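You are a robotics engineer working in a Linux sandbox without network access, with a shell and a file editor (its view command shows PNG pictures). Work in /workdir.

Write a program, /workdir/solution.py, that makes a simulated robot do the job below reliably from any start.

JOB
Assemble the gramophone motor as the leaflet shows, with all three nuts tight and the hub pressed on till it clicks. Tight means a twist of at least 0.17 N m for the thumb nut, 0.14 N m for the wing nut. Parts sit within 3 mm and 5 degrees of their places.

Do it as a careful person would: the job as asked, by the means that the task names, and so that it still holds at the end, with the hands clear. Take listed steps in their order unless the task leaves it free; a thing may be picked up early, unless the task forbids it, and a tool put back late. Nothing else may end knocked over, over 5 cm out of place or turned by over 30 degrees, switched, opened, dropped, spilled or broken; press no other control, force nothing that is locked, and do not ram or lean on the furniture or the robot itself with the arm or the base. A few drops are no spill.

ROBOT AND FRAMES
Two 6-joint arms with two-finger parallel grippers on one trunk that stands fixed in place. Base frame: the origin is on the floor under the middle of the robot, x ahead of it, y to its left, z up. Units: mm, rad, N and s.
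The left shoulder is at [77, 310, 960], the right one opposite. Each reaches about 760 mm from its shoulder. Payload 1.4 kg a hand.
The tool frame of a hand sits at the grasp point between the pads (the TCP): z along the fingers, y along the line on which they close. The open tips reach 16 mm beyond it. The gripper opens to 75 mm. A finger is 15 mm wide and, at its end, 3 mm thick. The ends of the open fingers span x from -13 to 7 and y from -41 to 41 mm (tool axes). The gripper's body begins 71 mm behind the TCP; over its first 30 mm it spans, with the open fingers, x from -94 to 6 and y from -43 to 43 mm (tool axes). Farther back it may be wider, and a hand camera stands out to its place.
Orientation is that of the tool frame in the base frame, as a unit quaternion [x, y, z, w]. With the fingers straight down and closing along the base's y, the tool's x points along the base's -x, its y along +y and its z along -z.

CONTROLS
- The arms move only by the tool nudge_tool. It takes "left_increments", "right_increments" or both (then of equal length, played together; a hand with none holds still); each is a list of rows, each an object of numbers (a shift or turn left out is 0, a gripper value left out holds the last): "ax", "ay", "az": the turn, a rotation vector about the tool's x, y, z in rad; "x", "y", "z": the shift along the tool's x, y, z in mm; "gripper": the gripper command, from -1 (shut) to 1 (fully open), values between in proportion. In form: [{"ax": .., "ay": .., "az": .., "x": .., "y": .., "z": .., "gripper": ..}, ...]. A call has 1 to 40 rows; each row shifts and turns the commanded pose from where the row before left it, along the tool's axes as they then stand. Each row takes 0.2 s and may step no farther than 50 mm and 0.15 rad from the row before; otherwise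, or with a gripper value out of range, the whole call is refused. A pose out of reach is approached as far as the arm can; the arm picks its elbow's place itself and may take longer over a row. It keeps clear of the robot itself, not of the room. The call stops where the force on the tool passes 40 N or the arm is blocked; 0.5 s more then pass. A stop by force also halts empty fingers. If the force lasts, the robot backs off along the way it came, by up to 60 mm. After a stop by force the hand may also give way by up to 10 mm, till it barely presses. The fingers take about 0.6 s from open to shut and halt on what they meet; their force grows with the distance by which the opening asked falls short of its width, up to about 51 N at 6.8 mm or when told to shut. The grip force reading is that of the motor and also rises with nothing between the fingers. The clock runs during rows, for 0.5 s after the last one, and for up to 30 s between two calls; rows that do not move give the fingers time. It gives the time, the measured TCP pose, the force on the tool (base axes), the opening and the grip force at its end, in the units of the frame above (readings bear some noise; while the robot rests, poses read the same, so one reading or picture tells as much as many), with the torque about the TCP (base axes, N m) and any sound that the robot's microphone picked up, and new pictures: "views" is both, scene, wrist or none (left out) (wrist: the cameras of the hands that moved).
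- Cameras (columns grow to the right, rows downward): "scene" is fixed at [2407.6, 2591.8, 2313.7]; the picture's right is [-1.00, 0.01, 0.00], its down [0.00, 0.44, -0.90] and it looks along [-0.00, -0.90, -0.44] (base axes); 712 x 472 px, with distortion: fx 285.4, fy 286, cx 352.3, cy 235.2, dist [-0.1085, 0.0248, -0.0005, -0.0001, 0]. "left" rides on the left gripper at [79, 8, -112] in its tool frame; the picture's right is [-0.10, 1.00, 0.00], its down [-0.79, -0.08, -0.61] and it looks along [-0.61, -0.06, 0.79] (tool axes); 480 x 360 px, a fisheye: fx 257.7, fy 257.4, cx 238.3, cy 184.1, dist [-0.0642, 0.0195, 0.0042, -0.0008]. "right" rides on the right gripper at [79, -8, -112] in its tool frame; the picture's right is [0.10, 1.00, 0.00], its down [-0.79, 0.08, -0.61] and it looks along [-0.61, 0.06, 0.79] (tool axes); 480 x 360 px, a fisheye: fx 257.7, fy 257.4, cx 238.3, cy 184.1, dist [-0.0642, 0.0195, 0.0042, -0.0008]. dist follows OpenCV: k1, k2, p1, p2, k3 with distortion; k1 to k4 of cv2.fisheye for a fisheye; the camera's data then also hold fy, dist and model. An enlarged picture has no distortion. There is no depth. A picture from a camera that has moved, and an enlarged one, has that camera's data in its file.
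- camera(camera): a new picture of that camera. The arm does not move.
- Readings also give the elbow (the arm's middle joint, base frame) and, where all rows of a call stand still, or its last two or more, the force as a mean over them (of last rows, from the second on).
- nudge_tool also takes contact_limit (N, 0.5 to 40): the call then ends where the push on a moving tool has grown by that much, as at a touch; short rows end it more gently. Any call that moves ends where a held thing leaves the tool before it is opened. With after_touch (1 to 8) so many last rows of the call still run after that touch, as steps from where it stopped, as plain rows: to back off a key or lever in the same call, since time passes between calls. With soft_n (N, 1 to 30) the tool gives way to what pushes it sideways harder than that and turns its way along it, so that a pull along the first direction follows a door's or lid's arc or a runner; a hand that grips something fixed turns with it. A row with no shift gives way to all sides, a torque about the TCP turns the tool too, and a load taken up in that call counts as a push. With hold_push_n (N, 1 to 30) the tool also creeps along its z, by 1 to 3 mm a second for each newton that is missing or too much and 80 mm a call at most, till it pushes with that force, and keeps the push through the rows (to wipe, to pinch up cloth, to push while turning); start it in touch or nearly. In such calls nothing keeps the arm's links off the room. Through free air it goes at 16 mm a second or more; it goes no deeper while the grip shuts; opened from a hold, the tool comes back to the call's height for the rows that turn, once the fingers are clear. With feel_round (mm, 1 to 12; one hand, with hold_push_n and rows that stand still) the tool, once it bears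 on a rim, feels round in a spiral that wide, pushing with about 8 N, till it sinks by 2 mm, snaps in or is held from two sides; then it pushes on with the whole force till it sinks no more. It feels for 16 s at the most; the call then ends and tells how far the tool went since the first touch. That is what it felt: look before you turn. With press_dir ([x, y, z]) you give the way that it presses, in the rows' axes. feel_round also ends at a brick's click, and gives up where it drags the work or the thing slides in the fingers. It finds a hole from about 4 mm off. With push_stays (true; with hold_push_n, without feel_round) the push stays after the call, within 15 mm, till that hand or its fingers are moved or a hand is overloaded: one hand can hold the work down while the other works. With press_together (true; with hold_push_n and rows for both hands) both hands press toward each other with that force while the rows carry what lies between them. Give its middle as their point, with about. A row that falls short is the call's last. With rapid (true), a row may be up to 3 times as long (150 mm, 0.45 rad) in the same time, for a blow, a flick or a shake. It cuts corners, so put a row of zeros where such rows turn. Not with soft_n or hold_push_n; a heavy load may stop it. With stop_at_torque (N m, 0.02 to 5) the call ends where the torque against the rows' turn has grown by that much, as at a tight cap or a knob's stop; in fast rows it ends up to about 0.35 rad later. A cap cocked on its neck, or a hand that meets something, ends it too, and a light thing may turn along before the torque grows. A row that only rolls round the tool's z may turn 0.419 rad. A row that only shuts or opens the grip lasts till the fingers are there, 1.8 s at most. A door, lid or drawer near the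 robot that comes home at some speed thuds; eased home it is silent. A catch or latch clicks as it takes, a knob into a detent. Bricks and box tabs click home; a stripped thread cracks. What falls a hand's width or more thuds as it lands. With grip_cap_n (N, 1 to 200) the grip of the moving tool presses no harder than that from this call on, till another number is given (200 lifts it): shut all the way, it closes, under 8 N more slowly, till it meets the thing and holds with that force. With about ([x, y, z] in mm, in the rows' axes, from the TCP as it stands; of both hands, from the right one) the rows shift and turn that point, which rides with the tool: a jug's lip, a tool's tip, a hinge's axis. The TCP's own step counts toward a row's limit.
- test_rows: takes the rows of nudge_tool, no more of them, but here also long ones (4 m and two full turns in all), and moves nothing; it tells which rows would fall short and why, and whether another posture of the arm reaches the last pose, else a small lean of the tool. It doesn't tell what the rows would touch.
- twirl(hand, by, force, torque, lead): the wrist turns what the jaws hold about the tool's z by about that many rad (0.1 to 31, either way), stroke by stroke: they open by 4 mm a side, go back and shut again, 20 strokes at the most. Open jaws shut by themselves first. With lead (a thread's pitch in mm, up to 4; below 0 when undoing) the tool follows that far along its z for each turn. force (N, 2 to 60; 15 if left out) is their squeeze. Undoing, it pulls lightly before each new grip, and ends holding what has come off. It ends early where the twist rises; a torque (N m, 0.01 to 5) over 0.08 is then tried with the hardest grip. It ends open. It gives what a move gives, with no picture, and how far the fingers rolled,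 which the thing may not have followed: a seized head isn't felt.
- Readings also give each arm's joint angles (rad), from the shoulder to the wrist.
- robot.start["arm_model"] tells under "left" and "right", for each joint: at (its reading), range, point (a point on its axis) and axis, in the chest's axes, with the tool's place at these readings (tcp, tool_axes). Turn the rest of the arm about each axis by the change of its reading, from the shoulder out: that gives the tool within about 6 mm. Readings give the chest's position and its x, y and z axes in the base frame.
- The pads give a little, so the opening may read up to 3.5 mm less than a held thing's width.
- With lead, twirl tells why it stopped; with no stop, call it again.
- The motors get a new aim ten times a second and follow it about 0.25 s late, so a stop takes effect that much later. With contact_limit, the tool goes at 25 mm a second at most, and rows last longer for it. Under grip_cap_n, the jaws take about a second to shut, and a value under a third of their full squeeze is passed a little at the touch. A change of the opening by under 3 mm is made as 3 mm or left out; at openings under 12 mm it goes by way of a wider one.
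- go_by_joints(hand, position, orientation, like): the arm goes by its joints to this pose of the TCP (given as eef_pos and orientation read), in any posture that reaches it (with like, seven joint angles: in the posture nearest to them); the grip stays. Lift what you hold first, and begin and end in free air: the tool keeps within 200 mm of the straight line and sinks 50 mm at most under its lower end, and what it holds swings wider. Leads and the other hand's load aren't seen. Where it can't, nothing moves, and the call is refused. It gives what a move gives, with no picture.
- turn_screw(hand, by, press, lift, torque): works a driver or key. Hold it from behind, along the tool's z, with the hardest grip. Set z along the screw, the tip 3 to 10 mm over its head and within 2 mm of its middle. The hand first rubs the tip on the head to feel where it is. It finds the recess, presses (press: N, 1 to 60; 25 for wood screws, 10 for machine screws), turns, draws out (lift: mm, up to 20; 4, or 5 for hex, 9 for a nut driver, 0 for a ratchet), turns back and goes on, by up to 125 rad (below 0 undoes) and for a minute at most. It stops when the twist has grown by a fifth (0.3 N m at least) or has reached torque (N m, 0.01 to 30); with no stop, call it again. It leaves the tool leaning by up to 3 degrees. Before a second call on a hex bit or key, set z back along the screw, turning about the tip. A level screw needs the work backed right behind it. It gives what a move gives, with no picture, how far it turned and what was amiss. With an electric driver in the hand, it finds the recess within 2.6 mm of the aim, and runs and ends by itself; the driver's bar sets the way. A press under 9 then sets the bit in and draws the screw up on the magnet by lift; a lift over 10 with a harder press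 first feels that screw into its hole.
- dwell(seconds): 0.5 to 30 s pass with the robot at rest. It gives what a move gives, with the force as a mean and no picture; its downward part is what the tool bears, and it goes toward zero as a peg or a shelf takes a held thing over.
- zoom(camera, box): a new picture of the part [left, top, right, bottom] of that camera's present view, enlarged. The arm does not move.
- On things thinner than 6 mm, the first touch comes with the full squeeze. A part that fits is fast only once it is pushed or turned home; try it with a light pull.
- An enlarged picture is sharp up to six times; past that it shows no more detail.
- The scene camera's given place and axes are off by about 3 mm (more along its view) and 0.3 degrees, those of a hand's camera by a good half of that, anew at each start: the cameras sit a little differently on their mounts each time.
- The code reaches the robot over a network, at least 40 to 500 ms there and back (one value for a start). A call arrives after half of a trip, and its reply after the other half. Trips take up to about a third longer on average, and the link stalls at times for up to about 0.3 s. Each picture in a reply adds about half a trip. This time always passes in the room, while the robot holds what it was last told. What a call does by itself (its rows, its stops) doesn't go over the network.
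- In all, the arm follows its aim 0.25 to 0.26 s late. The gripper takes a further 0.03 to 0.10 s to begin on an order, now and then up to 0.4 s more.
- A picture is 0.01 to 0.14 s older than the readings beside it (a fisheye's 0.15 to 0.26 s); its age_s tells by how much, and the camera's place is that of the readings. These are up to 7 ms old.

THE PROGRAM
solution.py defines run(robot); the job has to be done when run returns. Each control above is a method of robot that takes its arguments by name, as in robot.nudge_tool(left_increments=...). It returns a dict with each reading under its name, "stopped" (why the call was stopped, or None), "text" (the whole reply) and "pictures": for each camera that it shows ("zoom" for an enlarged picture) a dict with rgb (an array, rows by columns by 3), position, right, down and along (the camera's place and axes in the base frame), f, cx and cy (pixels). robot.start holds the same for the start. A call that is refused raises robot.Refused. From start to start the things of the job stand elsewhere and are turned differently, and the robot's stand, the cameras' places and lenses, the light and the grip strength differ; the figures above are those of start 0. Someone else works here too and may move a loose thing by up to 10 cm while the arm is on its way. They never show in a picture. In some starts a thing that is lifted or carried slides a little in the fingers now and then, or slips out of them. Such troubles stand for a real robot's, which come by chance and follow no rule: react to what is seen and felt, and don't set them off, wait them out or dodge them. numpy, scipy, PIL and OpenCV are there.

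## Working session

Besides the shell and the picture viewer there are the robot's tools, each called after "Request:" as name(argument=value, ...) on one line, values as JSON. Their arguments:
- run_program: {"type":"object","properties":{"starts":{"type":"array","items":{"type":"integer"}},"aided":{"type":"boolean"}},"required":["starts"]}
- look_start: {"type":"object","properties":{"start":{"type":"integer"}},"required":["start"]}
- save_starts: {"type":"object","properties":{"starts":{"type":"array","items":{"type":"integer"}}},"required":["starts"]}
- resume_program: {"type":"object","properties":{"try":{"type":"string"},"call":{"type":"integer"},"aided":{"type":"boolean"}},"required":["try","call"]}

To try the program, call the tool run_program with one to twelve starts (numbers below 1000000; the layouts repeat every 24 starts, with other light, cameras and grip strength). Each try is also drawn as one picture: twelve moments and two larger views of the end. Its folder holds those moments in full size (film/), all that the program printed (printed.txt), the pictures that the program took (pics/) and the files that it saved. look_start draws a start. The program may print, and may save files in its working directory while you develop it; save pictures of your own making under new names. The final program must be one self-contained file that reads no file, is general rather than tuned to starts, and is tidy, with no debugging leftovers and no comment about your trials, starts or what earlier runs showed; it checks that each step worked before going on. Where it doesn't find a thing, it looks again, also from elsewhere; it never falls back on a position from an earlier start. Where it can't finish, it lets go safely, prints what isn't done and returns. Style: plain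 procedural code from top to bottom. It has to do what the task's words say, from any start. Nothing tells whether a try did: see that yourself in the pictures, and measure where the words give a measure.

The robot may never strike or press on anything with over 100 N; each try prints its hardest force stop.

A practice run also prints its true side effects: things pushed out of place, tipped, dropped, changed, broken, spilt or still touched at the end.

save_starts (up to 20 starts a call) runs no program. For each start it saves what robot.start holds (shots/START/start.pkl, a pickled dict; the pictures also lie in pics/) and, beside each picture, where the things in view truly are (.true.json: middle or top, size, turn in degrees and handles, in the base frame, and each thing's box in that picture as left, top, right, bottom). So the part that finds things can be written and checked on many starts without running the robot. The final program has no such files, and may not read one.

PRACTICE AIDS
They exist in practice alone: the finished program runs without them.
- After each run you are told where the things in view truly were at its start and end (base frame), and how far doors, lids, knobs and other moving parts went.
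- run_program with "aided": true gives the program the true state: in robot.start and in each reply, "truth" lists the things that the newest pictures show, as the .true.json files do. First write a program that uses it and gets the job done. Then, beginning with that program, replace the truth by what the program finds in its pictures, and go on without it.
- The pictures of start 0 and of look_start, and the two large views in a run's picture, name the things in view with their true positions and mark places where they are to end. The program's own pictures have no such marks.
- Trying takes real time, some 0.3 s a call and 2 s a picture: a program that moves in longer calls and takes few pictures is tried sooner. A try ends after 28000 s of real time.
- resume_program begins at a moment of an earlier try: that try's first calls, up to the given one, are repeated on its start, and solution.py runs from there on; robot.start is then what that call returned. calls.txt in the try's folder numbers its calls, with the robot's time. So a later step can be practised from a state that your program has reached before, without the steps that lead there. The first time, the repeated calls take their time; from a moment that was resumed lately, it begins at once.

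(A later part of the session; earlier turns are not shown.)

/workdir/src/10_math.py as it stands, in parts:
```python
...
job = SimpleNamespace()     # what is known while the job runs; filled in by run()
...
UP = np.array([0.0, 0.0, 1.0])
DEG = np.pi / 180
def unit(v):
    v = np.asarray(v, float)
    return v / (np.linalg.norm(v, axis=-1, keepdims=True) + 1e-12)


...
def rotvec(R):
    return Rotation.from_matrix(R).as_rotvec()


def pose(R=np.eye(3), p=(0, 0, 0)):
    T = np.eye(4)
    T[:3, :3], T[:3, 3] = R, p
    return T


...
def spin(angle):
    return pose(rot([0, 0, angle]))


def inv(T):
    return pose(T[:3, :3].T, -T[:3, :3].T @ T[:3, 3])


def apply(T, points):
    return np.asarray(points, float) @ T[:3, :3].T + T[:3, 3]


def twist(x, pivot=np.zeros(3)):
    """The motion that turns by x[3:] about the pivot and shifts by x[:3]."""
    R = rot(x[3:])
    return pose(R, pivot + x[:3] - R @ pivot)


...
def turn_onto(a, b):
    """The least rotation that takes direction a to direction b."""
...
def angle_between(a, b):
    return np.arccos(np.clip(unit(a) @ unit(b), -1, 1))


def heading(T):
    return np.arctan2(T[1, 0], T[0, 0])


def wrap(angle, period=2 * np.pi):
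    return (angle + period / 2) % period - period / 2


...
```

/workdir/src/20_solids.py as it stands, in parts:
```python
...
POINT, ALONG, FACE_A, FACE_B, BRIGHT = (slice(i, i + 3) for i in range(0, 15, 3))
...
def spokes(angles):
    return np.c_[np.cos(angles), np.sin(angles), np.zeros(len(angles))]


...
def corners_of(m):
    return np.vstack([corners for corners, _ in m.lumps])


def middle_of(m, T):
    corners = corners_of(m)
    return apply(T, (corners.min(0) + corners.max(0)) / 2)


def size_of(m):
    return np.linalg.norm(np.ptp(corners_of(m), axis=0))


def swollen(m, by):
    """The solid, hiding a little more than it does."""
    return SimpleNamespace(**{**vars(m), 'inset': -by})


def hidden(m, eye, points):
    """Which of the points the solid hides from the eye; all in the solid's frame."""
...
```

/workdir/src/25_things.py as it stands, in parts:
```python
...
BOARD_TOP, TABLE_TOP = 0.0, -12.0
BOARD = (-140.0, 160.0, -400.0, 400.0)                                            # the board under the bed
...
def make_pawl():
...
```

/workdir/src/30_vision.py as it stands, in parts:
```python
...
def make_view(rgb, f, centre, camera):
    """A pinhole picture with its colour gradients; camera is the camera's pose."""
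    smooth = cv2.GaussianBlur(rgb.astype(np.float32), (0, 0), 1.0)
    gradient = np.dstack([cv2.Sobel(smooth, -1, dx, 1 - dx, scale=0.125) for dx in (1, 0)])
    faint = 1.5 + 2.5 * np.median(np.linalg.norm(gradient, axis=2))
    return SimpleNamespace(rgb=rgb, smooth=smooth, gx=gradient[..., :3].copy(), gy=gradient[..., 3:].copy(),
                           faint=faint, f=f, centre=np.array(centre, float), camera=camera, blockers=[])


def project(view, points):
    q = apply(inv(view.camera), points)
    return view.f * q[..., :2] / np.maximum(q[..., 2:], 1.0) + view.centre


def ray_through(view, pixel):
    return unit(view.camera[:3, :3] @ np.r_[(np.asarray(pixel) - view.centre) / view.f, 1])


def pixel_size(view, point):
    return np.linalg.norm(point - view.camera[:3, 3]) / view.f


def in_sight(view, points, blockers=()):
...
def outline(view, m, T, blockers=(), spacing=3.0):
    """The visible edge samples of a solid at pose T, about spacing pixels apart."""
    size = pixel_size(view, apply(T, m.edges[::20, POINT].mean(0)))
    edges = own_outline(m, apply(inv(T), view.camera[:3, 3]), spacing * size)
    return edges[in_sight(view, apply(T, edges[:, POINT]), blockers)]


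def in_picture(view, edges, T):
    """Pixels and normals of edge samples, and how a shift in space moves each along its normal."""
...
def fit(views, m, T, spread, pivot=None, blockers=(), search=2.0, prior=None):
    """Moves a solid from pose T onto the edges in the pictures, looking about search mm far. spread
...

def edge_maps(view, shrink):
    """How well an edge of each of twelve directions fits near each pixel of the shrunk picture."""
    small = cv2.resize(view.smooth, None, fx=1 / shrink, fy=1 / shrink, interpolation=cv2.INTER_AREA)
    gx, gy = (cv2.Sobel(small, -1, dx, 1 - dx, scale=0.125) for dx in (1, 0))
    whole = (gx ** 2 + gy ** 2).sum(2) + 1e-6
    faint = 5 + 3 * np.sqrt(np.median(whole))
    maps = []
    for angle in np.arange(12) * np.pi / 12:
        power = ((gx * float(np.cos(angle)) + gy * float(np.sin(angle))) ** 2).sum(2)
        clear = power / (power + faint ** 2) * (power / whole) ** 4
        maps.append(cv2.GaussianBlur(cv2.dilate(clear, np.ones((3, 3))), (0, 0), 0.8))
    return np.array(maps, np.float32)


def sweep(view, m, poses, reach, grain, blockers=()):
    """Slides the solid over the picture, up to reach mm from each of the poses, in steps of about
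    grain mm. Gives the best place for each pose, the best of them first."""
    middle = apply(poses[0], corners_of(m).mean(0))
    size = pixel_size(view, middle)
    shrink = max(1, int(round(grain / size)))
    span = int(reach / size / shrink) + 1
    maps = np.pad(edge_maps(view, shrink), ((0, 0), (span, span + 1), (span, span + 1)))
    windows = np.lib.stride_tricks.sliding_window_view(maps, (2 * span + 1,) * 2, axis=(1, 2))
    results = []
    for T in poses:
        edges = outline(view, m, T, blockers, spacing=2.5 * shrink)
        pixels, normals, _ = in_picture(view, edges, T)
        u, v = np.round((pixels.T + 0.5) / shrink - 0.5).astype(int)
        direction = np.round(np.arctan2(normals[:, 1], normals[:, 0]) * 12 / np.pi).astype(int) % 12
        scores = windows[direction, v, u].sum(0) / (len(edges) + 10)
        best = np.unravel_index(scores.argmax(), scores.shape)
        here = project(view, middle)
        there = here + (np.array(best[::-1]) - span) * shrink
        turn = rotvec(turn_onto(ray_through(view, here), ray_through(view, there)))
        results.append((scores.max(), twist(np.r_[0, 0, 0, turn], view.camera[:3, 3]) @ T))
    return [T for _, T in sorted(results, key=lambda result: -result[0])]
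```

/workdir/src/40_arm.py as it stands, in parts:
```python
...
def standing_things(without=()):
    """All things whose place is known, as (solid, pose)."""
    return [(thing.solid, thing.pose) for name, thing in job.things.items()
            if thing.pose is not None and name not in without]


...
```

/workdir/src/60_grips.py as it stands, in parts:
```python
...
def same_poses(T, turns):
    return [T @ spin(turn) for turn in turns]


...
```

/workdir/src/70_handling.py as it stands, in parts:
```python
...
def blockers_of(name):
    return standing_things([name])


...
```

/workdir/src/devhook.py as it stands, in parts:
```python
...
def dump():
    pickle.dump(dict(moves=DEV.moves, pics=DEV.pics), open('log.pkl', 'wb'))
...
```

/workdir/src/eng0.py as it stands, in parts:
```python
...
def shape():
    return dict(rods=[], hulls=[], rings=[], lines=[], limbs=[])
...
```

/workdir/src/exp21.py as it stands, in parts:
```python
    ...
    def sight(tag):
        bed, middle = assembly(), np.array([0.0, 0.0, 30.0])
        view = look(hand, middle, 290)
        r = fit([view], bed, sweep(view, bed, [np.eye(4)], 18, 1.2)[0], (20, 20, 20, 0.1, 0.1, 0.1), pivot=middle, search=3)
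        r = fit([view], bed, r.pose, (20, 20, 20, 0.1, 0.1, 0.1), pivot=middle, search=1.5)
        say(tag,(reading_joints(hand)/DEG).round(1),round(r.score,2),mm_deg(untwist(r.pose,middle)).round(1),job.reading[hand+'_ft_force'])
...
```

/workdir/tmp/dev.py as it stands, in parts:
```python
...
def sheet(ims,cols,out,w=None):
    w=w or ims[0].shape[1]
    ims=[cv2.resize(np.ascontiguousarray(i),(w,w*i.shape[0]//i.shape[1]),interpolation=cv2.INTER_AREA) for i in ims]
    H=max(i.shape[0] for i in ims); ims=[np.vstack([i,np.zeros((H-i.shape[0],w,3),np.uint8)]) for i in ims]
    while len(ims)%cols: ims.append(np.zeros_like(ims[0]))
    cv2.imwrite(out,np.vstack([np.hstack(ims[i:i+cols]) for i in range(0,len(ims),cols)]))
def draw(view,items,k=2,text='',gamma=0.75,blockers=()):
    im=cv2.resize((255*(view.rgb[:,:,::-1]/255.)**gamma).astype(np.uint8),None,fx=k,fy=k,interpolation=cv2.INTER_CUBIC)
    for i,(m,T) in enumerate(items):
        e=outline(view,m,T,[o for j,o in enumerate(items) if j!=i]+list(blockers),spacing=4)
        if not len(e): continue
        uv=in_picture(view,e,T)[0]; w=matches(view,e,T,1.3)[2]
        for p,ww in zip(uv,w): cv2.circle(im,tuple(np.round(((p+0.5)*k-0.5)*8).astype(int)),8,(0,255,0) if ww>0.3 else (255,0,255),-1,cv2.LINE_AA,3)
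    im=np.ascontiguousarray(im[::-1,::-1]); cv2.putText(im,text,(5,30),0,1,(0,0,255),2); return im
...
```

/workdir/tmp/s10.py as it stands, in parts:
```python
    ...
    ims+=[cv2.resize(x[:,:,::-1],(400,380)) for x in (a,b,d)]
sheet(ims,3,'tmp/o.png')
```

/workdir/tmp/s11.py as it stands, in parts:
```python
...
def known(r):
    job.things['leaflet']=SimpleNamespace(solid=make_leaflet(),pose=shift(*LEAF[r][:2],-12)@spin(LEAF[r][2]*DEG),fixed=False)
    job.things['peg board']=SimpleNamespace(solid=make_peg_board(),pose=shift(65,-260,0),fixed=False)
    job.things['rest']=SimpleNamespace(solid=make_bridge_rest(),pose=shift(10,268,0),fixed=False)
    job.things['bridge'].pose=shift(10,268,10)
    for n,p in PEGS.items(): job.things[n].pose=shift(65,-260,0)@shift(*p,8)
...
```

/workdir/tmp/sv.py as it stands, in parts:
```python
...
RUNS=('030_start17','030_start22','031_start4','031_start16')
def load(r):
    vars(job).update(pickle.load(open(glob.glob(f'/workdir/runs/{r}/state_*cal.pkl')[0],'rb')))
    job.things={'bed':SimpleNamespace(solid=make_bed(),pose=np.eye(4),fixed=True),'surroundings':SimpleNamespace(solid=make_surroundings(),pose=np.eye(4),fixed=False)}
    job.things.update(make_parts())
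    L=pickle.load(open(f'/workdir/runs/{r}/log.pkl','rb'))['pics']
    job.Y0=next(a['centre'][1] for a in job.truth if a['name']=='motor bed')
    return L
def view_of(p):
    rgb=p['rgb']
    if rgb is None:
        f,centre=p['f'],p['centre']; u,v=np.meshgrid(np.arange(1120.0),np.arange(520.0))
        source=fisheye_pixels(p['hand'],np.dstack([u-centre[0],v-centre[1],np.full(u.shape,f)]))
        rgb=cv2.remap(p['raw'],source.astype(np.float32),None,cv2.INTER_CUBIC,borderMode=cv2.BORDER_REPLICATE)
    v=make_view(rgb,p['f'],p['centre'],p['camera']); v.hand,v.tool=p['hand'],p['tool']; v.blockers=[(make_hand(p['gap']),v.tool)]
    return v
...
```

```bash
cd /workdir && python3 - <<'EOF'
import re
s=open('src/30_vision.py').read()
i=s.index('def edge_maps')
s=s[:i]+'''def edge_maps(view, shrink):
    """How well an edge of each of twelve directions fits near each pixel of the shrunk picture."""
    small, keep = (cv2.resize(picture, None, fx=1 / shrink, fy=1 / shrink, interpolation=cv2.INTER_AREA)
                   for picture in (view.smooth, view.keep))
    gx, gy = (cv2.Sobel(small, -1, dx, 1 - dx, scale=0.125) for dx in (1, 0))
    whole = (gx ** 2 + gy ** 2).sum(2) + 1e-6
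    faint = 5 + 3 * np.sqrt(np.median(whole))
    maps = []
    for angle in np.arange(12) * np.pi / 12:
        power = ((gx * float(np.cos(angle)) + gy * float(np.sin(angle))) ** 2).sum(2)
        clear = (keep > 0.8) * power / (power + faint ** 2) * (power / whole) ** 4
        maps.append(cv2.GaussianBlur(cv2.dilate(clear, np.ones((3, 3))), (0, 0), 0.8))
    return np.array(maps, np.float32)


def sweep(view, m, poses, reach, grain, blockers=(), rolls=(0,)):
    """Slides the solid over the picture, up to reach mm from each of the poses, in steps of about
    grain mm, and rolls it about the line of sight. Gives the best poses, the very best first."""
    eye, middle = view.camera[:3, 3], middle_of(m, np.eye(4))
    size = pixel_size(view, apply(poses[0], middle))
    shrink = max(1.0, grain / size)
    span = int(reach / size / shrink) + 1
    maps = np.pad(edge_maps(view, shrink), ((0, 0), (span, span + 1), (span, span + 1)))
    windows = np.lib.stride_tricks.sliding_window_view(maps, (2 * span + 1,) * 2, axis=(1, 2))
    results, last = [], np.array(windows.shape[2:0:-1]) - 1
    for unrolled in poses:
        edges = outline(view, m, unrolled, blockers, spacing=2.5 * shrink)
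        for roll in rolls:
            T = twist(np.r_[0, 0, 0, roll * unit(apply(unrolled, middle) - eye)], eye) @ unrolled
            pixels, normals, _ = in_picture(view, edges, T)
            u, v = np.clip(np.round((pixels + 0.5) / shrink - 0.5).astype(int), 0, last).T
            direction = np.round(np.arctan2(normals[:, 1], normals[:, 0]) * 12 / np.pi).astype(int) % 12
            scores = windows[direction, v, u].sum(0) / (len(edges) + 10)
            results.append((scores.max(), np.unravel_index(scores.argmax(), scores.shape)[::-1], T))
    found = []
    for _, place, T in sorted(results, key=lambda result: -result[0])[:60]:
        here = project(view, apply(T, middle))
        turn = turn_onto(ray_through(view, here), ray_through(view, here + (np.array(place) - span) * shrink))
        found.append(twist(np.r_[0, 0, 0, rotvec(turn)], eye) @ T)
    return found


def without_lines(view, length):
    """The view without its straight edges that are longer than so many pixels, and the pixels of
    the clear edges that are left."""
    dx, dy = ((8 * g).astype(np.int16) for g in (view.gx, view.gy))
    v, u = np.nonzero(cv2.Canny(dx, dy, 6 * view.faint, 12 * view.faint, L2gradient=True))
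    gx, gy = view.gx[v, u], view.gy[v, u]
    normals = np.arctan2(2 * (gx * gy).sum(1), (gx * gx - gy * gy).sum(1)) / 2
    straight = np.zeros(view.keep.shape, np.uint8)
    for angle in np.arange(360) * np.pi / 360:
        i = np.flatnonzero(abs(wrap(normals - angle, np.pi)) < 0.12)
        levels = np.round(u[i] * np.cos(angle) + v[i] * np.sin(angle)).astype(int) + 2000
        votes = np.convolve(np.bincount(levels, minlength=3), [1, 1, 1], 'same')
        i = i[votes[levels] > length * max(abs(np.cos(angle)), abs(np.sin(angle)))]
        straight[v[i], u[i]] = 1
    keep = 1 - cv2.dilate(straight, np.ones((7, 7))).astype(np.float32)
    plain = SimpleNamespace(**{**vars(view), 'keep': keep, 'gx': view.gx * keep[..., None], 'gy': view.gy * keep[..., None]})
    return plain, np.c_[u, v][keep[v, u] > 0]

'''
s=s.replace("faint=faint, f=f,","keep=np.ones(rgb.shape[:2], np.float32), faint=faint, f=f,\n                          ")
s=s.replace('''    return unit(view.camera[:3, :3] @ np.r_[(np.asarray(pixel) - view.centre) / view.f, 1])
''','''    flat = (np.asarray(pixel) - view.centre) / view.f
    return unit(flat @ view.camera[:3, :2].T + view.camera[:3, 2])


def on_level(view, pixel, level):
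    """Where the line of sight through a pixel comes down to a level."""
    eye, ray = view.camera[:3, 3], ray_through(view, pixel)
    return eye + ray * (level - eye[2]) / np.minimum(ray[..., 2:], -0.01)
''')
open('src/30_vision.py','w').write(s)
EOF
cat > tmp/s12.py <<'EOF'
exec(open('/workdir/tmp/s11.py').read().split("if __name__")[0])
def sphere(count):
    z = (np.arange(count) + 0.5) * 2 / count - 1
    return spokes(np.arange(count) * 2.39996) * np.sqrt(1 - z * z)[:, None] + np.outer(z, UP)
def floor_under(p,margin=0):
    x,y=p[...,0],p[...,1]
    return np.where((x>BOARD[0]-margin)&(x<BOARD[1]+margin)&(y>BOARD[2]-margin)&(y<BOARD[3]+margin),BOARD_TOP,TABLE_TOP)
def grounded(view,m,T,margin):
    ray=unit(middle_of(m,T)-view.camera[:3,3]); P=apply(T,np.vstack([corners_of(m),m.edges[::4,POINT]]))
    steps=np.arange(-50,50,0.5); Q=P[None]+steps[:,None,None]*ray
    free=(Q[...,2]-floor_under(Q,margin)).min(1)>0
    return pose(p=steps[max(0,np.argmin(np.r_[free,False])-1)]*ray)@T
def alike(thing,A,B):
    near=np.linalg.norm(middle_of(thing.solid,A)-middle_of(thing.solid,B))<6
    return near and min(np.linalg.norm(rotvec(T[:3,:3]@B[:3,:3].T)) for T in same_poses(A,thing.turns))<0.45
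def rested(view,m,result,blockers):
    middle=middle_of(m,result.pose); best=None
    axis=result.pose[:3,2]; options=[]
    flat=twist(np.r_[0,0,0,rotvec(turn_onto(axis,np.sign(axis[2])*UP))],middle)@result.pose
    for T,tilt,bonus in [(result.pose,0.15,0)]+[(flat,0.01,0.06)]*int(abs(axis[2])>0.85):
        low,high=(grounded(view,m,T,margin) for margin in (-4,4))
        for U in [low]+[high]*int(abs(low-high).max()>2):
            f=fit([view],m,U,(6,6,1.5,tilt,tilt,0.2),search=1.5,blockers=blockers); f.merit=f.score+bonus; options.append(f)
    return max(options,key=lambda f:f.merit)
def recognise(view,marks,name,spot,reach=30):
    thing=job.things[name]; m=thing.solid; eye=view.camera[:3,3]; ray=unit(spot-eye); is_round=len(thing.turns)>2
    middle=on_level(view,project(view,spot),floor_under(spot)+size_of(m)/6)
    sides=spokes(np.arange(0.1,np.pi,0.17))[:,[1,2,0]] if is_round else sphere(120)
    if len(thing.turns)==2: sides=sides[sides[:,0]>-0.1]
    poses=[pose(turn_onto(s,-ray)) for s in sides]
    poses=[pose(p=middle-middle_of(m,T))@T for T in poses]
    t=time.time(); blockers=blockers_of(name)
    G=sweep(view,m,poses,reach,size_of(m)/55,rolls=np.arange(30)*np.pi/15)
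    t1=time.time(); picks=[]
    for T in G:
        if len(picks)<6 and not any(alike(thing,T,U) for U in picks): picks.append(T)
    res=[]
    for T in picks:
        f=fit([view],m,T,(10,10,6,.3,.3,.3),search=size_of(m)/25,blockers=blockers)
        if f.score<0.25: f.merit=f.score-0.2; f.clutter=0; res.append(f); continue
        f=rested(view,m,f,blockers); back=inv(f.pose)
        inner,outer=(hidden(swollen(m,by),apply(back,eye),apply(back,marks)) for by in (3,14))
        f.clutter=(outer&~inner).sum()/(outer.sum()+20); f.merit-=0.6*f.clutter; res.append(f)
    best=max(res,key=lambda f:f.merit)
    best.t=(t1-t,time.time()-t1)
    return best
KINDS=['barrel','hub','ratchet','left thumb nut','wing nut','pawl']
if __name__=='__main__':
  ims=[]; rng=np.random.default_rng(0)
  for r in RUNS[int(sys.argv[1])::2]:
    L=load(r); known(r); del job.things['surroundings']
    for i,p in enumerate(L):
        if p['tag']!='part': continue
        v=view_of(p); spot=p['p']+np.r_[rng.uniform(-7,7,2),0]; spot=on_level(v,project(v,spot),0)
        v,px=without_lines(v,42/pixel_size(v,spot)); marks=on_level(v,px,TABLE_TOP-5)
        marks=marks[in_sight(v,marks,[(swollen(m,4),T) for m,T in standing_things()])]
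        R={n:recognise(v,marks,n,spot) for n in KINDS}
        n=max(R,key=lambda n:R[n].merit); f=R[n]; m=job.things[n].solid
        print(r[9:],i,p['truth']['name'][:7],'t',p['truth']['tilt'],'->',n[:7],'err',(middle_of(m,f.pose)-p['p']).round(0),'tilt',round(angle_between(f.pose[:3,2],UP)/DEG),f'c{f.clutter:.2f}',' '.join(f"{k[-5:]}:{x.merit:.2f}" for k,x in R.items()),np.sum([x.t for x in R.values()],0).round(1),flush=True)
        v.rgb=(v.rgb*(0.5+0.5*v.keep[...,None])).astype(np.uint8)
        for u in project(v,marks).round().astype(int): v.rgb[u[1],u[0]]=(0,255,255)
        ims.append(draw(v,[(m,f.pose)],1,f'{r[9:]}:{i} {n}'))
  sheet(ims,6,f'tmp/id{sys.argv[1]}.png',266)
EOF
export OMP_NUM_THREADS=1 OPENBLAS_NUM_THREADS=1; python3 tmp/s12.py 0 > tmp/a0.txt & python3 tmp/s12.py 1 > tmp/a1.txt; wait; cat tmp/a0.txt tmp/a1.txt
```

```text
17 2 spring  t 0 -> pawl err [-28. -20.  -3.] tilt 95 c0.52 arrel:0.01 hub:-0.03 tchet:0.05 b nut:-0.00 g nut:0.02 pawl:0.10 [5.3 1.5]
17 5 spring  t 0 -> barrel err [ 16. -25.  16.] tilt 130 c0.18 arrel:0.13 hub:-0.01 tchet:0.05 b nut:0.01 g nut:0.04 pawl:0.03 [5.3 1.6]
17 6 ratchet t 23 -> ratchet err [0. 1. 2.] tilt 22 c0.03 arrel:-0.12 hub:0.14 tchet:0.38 b nut:0.02 g nut:-0.00 pawl:-0.00 [5.4 1.8]
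17 8 spring  t 0 -> pawl err [15.  1. -3.] tilt 63 c0.31 arrel:0.01 hub:0.03 tchet:-0.04 b nut:0.02 g nut:0.09 pawl:0.25 [5.9 1. ]
17 9 turntab t 0 -> hub err [ 2.  0. -1.] tilt 0 c0.00 arrel:-0.00 hub:0.69 tchet:-0.02 b nut:0.02 g nut:0.06 pawl:0.08 [5.6 2.2]
17 11 thumb n t 28 -> left th err [-1.  3.  1.] tilt 32 c0.16 arrel:0.02 hub:-0.03 tchet:0.04 b nut:0.37 g nut:0.05 pawl:0.01 [4.  1.5]
17 12 wing nu t 90 -> wing nu err [-1.  1. -3.] tilt 90 c0.27 arrel:0.03 hub:0.02 tchet:-0.03 b nut:0.13 g nut:0.34 pawl:0.24 [5.5 2. ]
17 16 pawl t 0 -> pawl err [-3.  2.  2.] tilt 21 c0.00 arrel:0.20 hub:0.02 tchet:0.09 b nut:0.29 g nut:0.29 pawl:0.67 [5.3 2.1]
17 18 pawl t 0 -> pawl err [-2. -3.  1.] tilt 180 c0.07 arrel:0.26 hub:-0.01 tchet:0.05 b nut:0.26 g nut:0.24 pawl:0.54 [6.3 1.1]
17 19 thumb n t 28 -> left th err [-2. -2.  1.] tilt 31 c0.00 arrel:0.01 hub:0.04 tchet:0.02 b nut:0.49 g nut:0.03 pawl:0.14 [5.8 2. ]
17 20 thumb n t 51 -> left th err [-3. -2.  2.] tilt 54 c0.05 arrel:-0.04 hub:0.02 tchet:0.04 b nut:0.39 g nut:0.09 pawl:0.12 [5.8 2.2]
17 21 wing nu t 90 -> wing nu err [-2. -0. -2.] tilt 88 c0.02 arrel:0.05 hub:0.02 tchet:-0.01 b nut:0.08 g nut:0.44 pawl:0.15 [5.7 2. ]
4 1 wing nu t 90 -> wing nu err [1. 3. 1.] tilt 90 c0.14 arrel:-0.04 hub:0.02 tchet:0.01 b nut:0.11 g nut:0.44 pawl:0.17 [5.6 1.7]
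4 3 ratchet t 0 -> ratchet err [4. 5. 0.] tilt 0 c0.24 arrel:-0.11 hub:0.22 tchet:0.43 b nut:0.02 g nut:-0.02 pawl:0.04 [5.6 2. ]
4 4 wing nu t 90 -> wing nu err [ 3.  5. -0.] tilt 87 c0.28 arrel:-0.09 hub:0.04 tchet:0.04 b nut:0.03 g nut:0.38 pawl:0.21 [5.6 1.2]
4 7 spring  t 12 -> pawl err [ 60.  -0. -11.] tilt 39 c0.70 arrel:-0.07 hub:0.05 tchet:0.00 b nut:0.03 g nut:0.02 pawl:0.22 [5.5 1.6]
4 8 ratchet t 0 -> ratchet err [7. 7. 1.] tilt 0 c0.18 arrel:-0.04 hub:0.03 tchet:0.39 b nut:0.05 g nut:-0.01 pawl:0.05 [5.6 1. ]
4 10 ratchet t 0 -> ratchet err [13.  6.  3.] tilt 0 c0.36 arrel:-0.08 hub:0.21 tchet:0.22 b nut:0.04 g nut:-0.01 pawl:0.04 [5.6 1.3]
4 11 turntab t 0 -> hub err [15.  4.  3.] tilt 1 c0.14 arrel:0.03 hub:0.70 tchet:0.02 b nut:0.06 g nut:0.02 pawl:0.07 [5.4 2.1]
4 13 pawl t 0 -> pawl err [-3.  1.  0.] tilt 0 c0.09 arrel:0.03 hub:0.02 tchet:0.13 b nut:0.32 g nut:0.23 pawl:0.78 [5.3 1.9]
4 15 thumb n t 0 -> left th err [-1. -2. -1.] tilt 0 c0.10 arrel:0.14 hub:0.26 tchet:-0.07 b nut:0.59 g nut:0.04 pawl:0.05 [5.4 1. ]
4 16 thumb n t 0 -> left th err [-1. -3.  1.] tilt 17 c0.07 arrel:-0.07 hub:0.24 tchet:-0.07 b nut:0.61 g nut:0.01 pawl:0.01 [5.8 0.9]
4 19 thumb n t 0 -> left th err [-4. -1. -2.] tilt 1 c0.12 arrel:-0.04 hub:0.05 tchet:-0.08 b nut:0.60 g nut:0.02 pawl:0.04 [5.5 1.7]
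4 21 pawl t 0 -> pawl err [-4. -0.  2.] tilt 1 c0.03 arrel:0.23 hub:0.01 tchet:0.01 b nut:0.31 g nut:0.24 pawl:0.74 [5.3 1.8]
22 1 wing nu t 99 -> wing nu err [-4.  2.  2.] tilt 99 c0.09 arrel:0.23 hub:-0.01 tchet:0.04 b nut:0.20 g nut:0.47 pawl:0.16 [5.6 2.1]
22 5 spring  t 0 -> pawl err [ 12. -14.  -0.] tilt 130 c0.00 arrel:-0.01 hub:-0.02 tchet:-0.01 b nut:0.02 g nut:-0.00 pawl:0.03 [5.7 0.9]
22 6 ratchet t 24 -> ratchet err [1. 1. 1.] tilt 24 c0.07 arrel:-0.06 hub:0.03 tchet:0.41 b nut:0.04 g nut:0.03 pawl:0.03 [5.6 1.8]
22 8 spring  t 0 -> pawl err [ 61.  13. -15.] tilt 127 c0.53 arrel:0.07 hub:0.03 tchet:0.05 b nut:0.03 g nut:-0.04 pawl:0.19 [5.3 1.7]
22 9 turntab t 0 -> hub err [1. 0. 1.] tilt 1 c0.17 arrel:0.05 hub:0.69 tchet:0.02 b nut:0.06 g nut:0.08 pawl:0.07 [5.3 2.3]
22 11 thumb n t 0 -> left th err [-2.  0. -3.] tilt 1 c0.08 arrel:0.42 hub:0.00 tchet:0.08 b nut:0.60 g nut:0.03 pawl:0.03 [5.3 2.5]
22 12 wing nu t 99 -> wing nu err [-3.  2. -0.] tilt 94 c0.02 arrel:0.29 hub:0.05 tchet:-0.01 b nut:0.05 g nut:0.47 pawl:0.31 [6.2 1.2]
22 14 thumb n t 0 -> left th err [ 5. -5.  1.] tilt 7 c0.03 arrel:-0.07 hub:0.31 tchet:-0.07 b nut:0.64 g nut:-0.00 pawl:0.04 [6.6 0.9]
22 17 pawl t 90 -> pawl err [-5.  1.  3.] tilt 94 c0.10 arrel:0.40 hub:0.05 tchet:0.21 b nut:0.47 g nut:0.27 pawl:0.71 [6.2 2.4]
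22 18 thumb n t 0 -> left th err [-4.  0.  1.] tilt 0 c0.01 arrel:0.09 hub:-0.04 tchet:0.29 b nut:0.77 g nut:0.01 pawl:0.07 [6.6 2. ]
22 20 thumb n t 0 -> left th err [-4. -2.  1.] tilt 0 c0.00 arrel:0.35 hub:0.07 tchet:0.05 b nut:0.57 g nut:0.21 pawl:0.12 [6.5 2.5]
16 1 pawl t 0 -> pawl err [-3.  1.  1.] tilt 1 c0.00 arrel:-0.05 hub:-0.02 tchet:0.28 b nut:0.27 g nut:0.31 pawl:0.74 [5.3 1.6]
16 3 pawl t 0 -> pawl err [-2. -0.  1.] tilt 0 c0.00 arrel:-0.09 hub:-0.01 tchet:0.03 b nut:0.31 g nut:0.33 pawl:0.68 [5.6 1.2]
16 6 spring  t 0 -> pawl err [ 15. -11.  -2.] tilt 47 c0.48 arrel:0.04 hub:-0.03 tchet:0.02 b nut:0.04 g nut:0.01 pawl:0.15 [5.3 1.1]
16 7 ratchet t 0 -> ratchet err [2. 2. 1.] tilt 0 c0.12 arrel:-0.02 hub:0.02 tchet:0.43 b nut:0.03 g nut:-0.04 pawl:0.04 [5.2 1.9]
16 8 wing nu t 90 -> wing nu err [0. 3. 0.] tilt 90 c0.02 arrel:-0.01 hub:-0.02 tchet:0.02 b nut:0.17 g nut:0.40 pawl:0.21 [5.5 1. ]
16 10 spring  t 0 -> pawl err [-16.  30.  -6.] tilt 89 c0.43 arrel:0.04 hub:-0.01 tchet:0.04 b nut:0.03 g nut:0.09 pawl:0.15 [5.3 1.4]
16 11 turntab t 0 -> hub err [ 2. -0. -0.] tilt 1 c0.00 arrel:0.02 hub:0.73 tchet:-0.04 b nut:0.02 g nut:0.03 pawl:0.12 [5.3 2. ]
16 16 thumb n t 0 -> left th err [-3. -0. -1.] tilt 0 c0.00 arrel:0.01 hub:0.02 tchet:-0.10 b nut:0.56 g nut:-0.02 pawl:0.01 [4.5 1.2]
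16 17 thumb n t 0 -> left th err [-3. -2.  1.] tilt 0 c0.05 arrel:0.23 hub:0.01 tchet:-0.00 b nut:0.64 g nut:-0.01 pawl:0.04 [5.5 1.7]
16 19 thumb n t 0 -> left th err [-3. -2. -1.] tilt 0 c0.07 arrel:-0.02 hub:0.01 tchet:-0.04 b nut:0.43 g nut:0.05 pawl:0.00 [5.8 0.9]
```

View /workdir/tmp/id0.png

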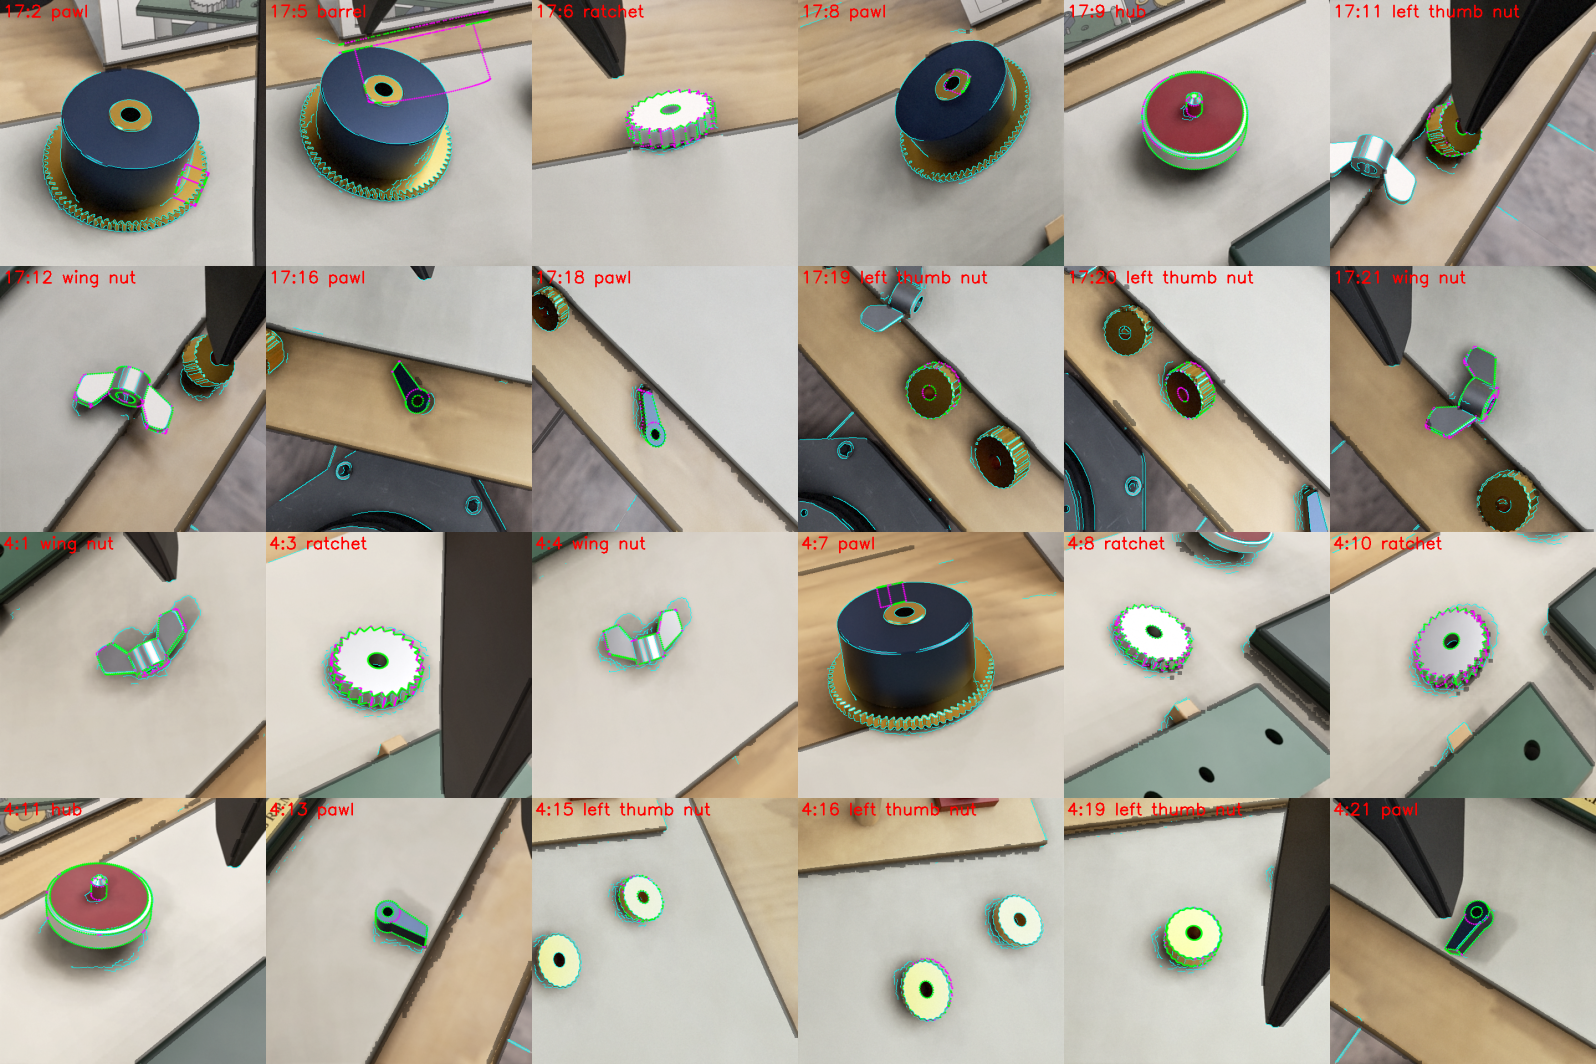

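```bash
cd /workdir && cat > tmp/s13.py <<'EOF'
exec(open('/workdir/tmp/s12.py').read().split("if __name__=='__main__':\n  ims")[0])
out={'wing nut':[],'pawl':[]}
for r in RUNS:
    L=load(r); known(r); del job.things['surroundings']
    for i,p in enumerate(L):
        if p['tag']!='part' or p['truth']['name'] not in out: continue
        n=p['truth']['name']; v0=view_of(p); spot=on_level(v0,project(v0,p['p']),0)
        v,px=without_lines(v0,42/pixel_size(v0,spot)); marks=on_level(v,px,TABLE_TOP-5)
        f=recognise(v,marks,n,spot,15); T=f.pose
        if n=='pawl' and p['truth']['tilt']==0:
            T=pose(spin(heading(T))[:3,:3],T[:3,3]); T=pose(p=middle_of(make_pawl(),f.pose)-middle_of(make_pawl(),T))@T
            T=fit([v0],make_pawl(),T,(3,3,1,.01,.01,.2)).pose
        out[n].append((r,i,T))
pickle.dump(out,open('tmp/wp.pkl','wb'))
ims=[]
for n in out:
  for r,i,T in out[n]:
    L=load(r); v=view_of(L[i]); m=job.things[n].solid; u=project(v,middle_of(m,T)); h=int((30 if n!='pawl' else 22)/pixel_size(v,T[:3,3]))
    im=cv2.getRectSubPix((255*(v.rgb[:,:,::-1]/255.)**.6).astype(np.uint8),(2*h,2*h),tuple(map(float,u))); im=cv2.resize(im,(400,400),interpolation=cv2.INTER_CUBIC)[::-1,::-1].copy()
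    cv2.putText(im,f'{r[9:]}:{i}',(5,25),0,.8,(0,0,255),2); ims.append(im)
sheet(ims,4,'tmp/o.png')
EOF
python3 tmp/s13.py
```

```text
(no output)
```

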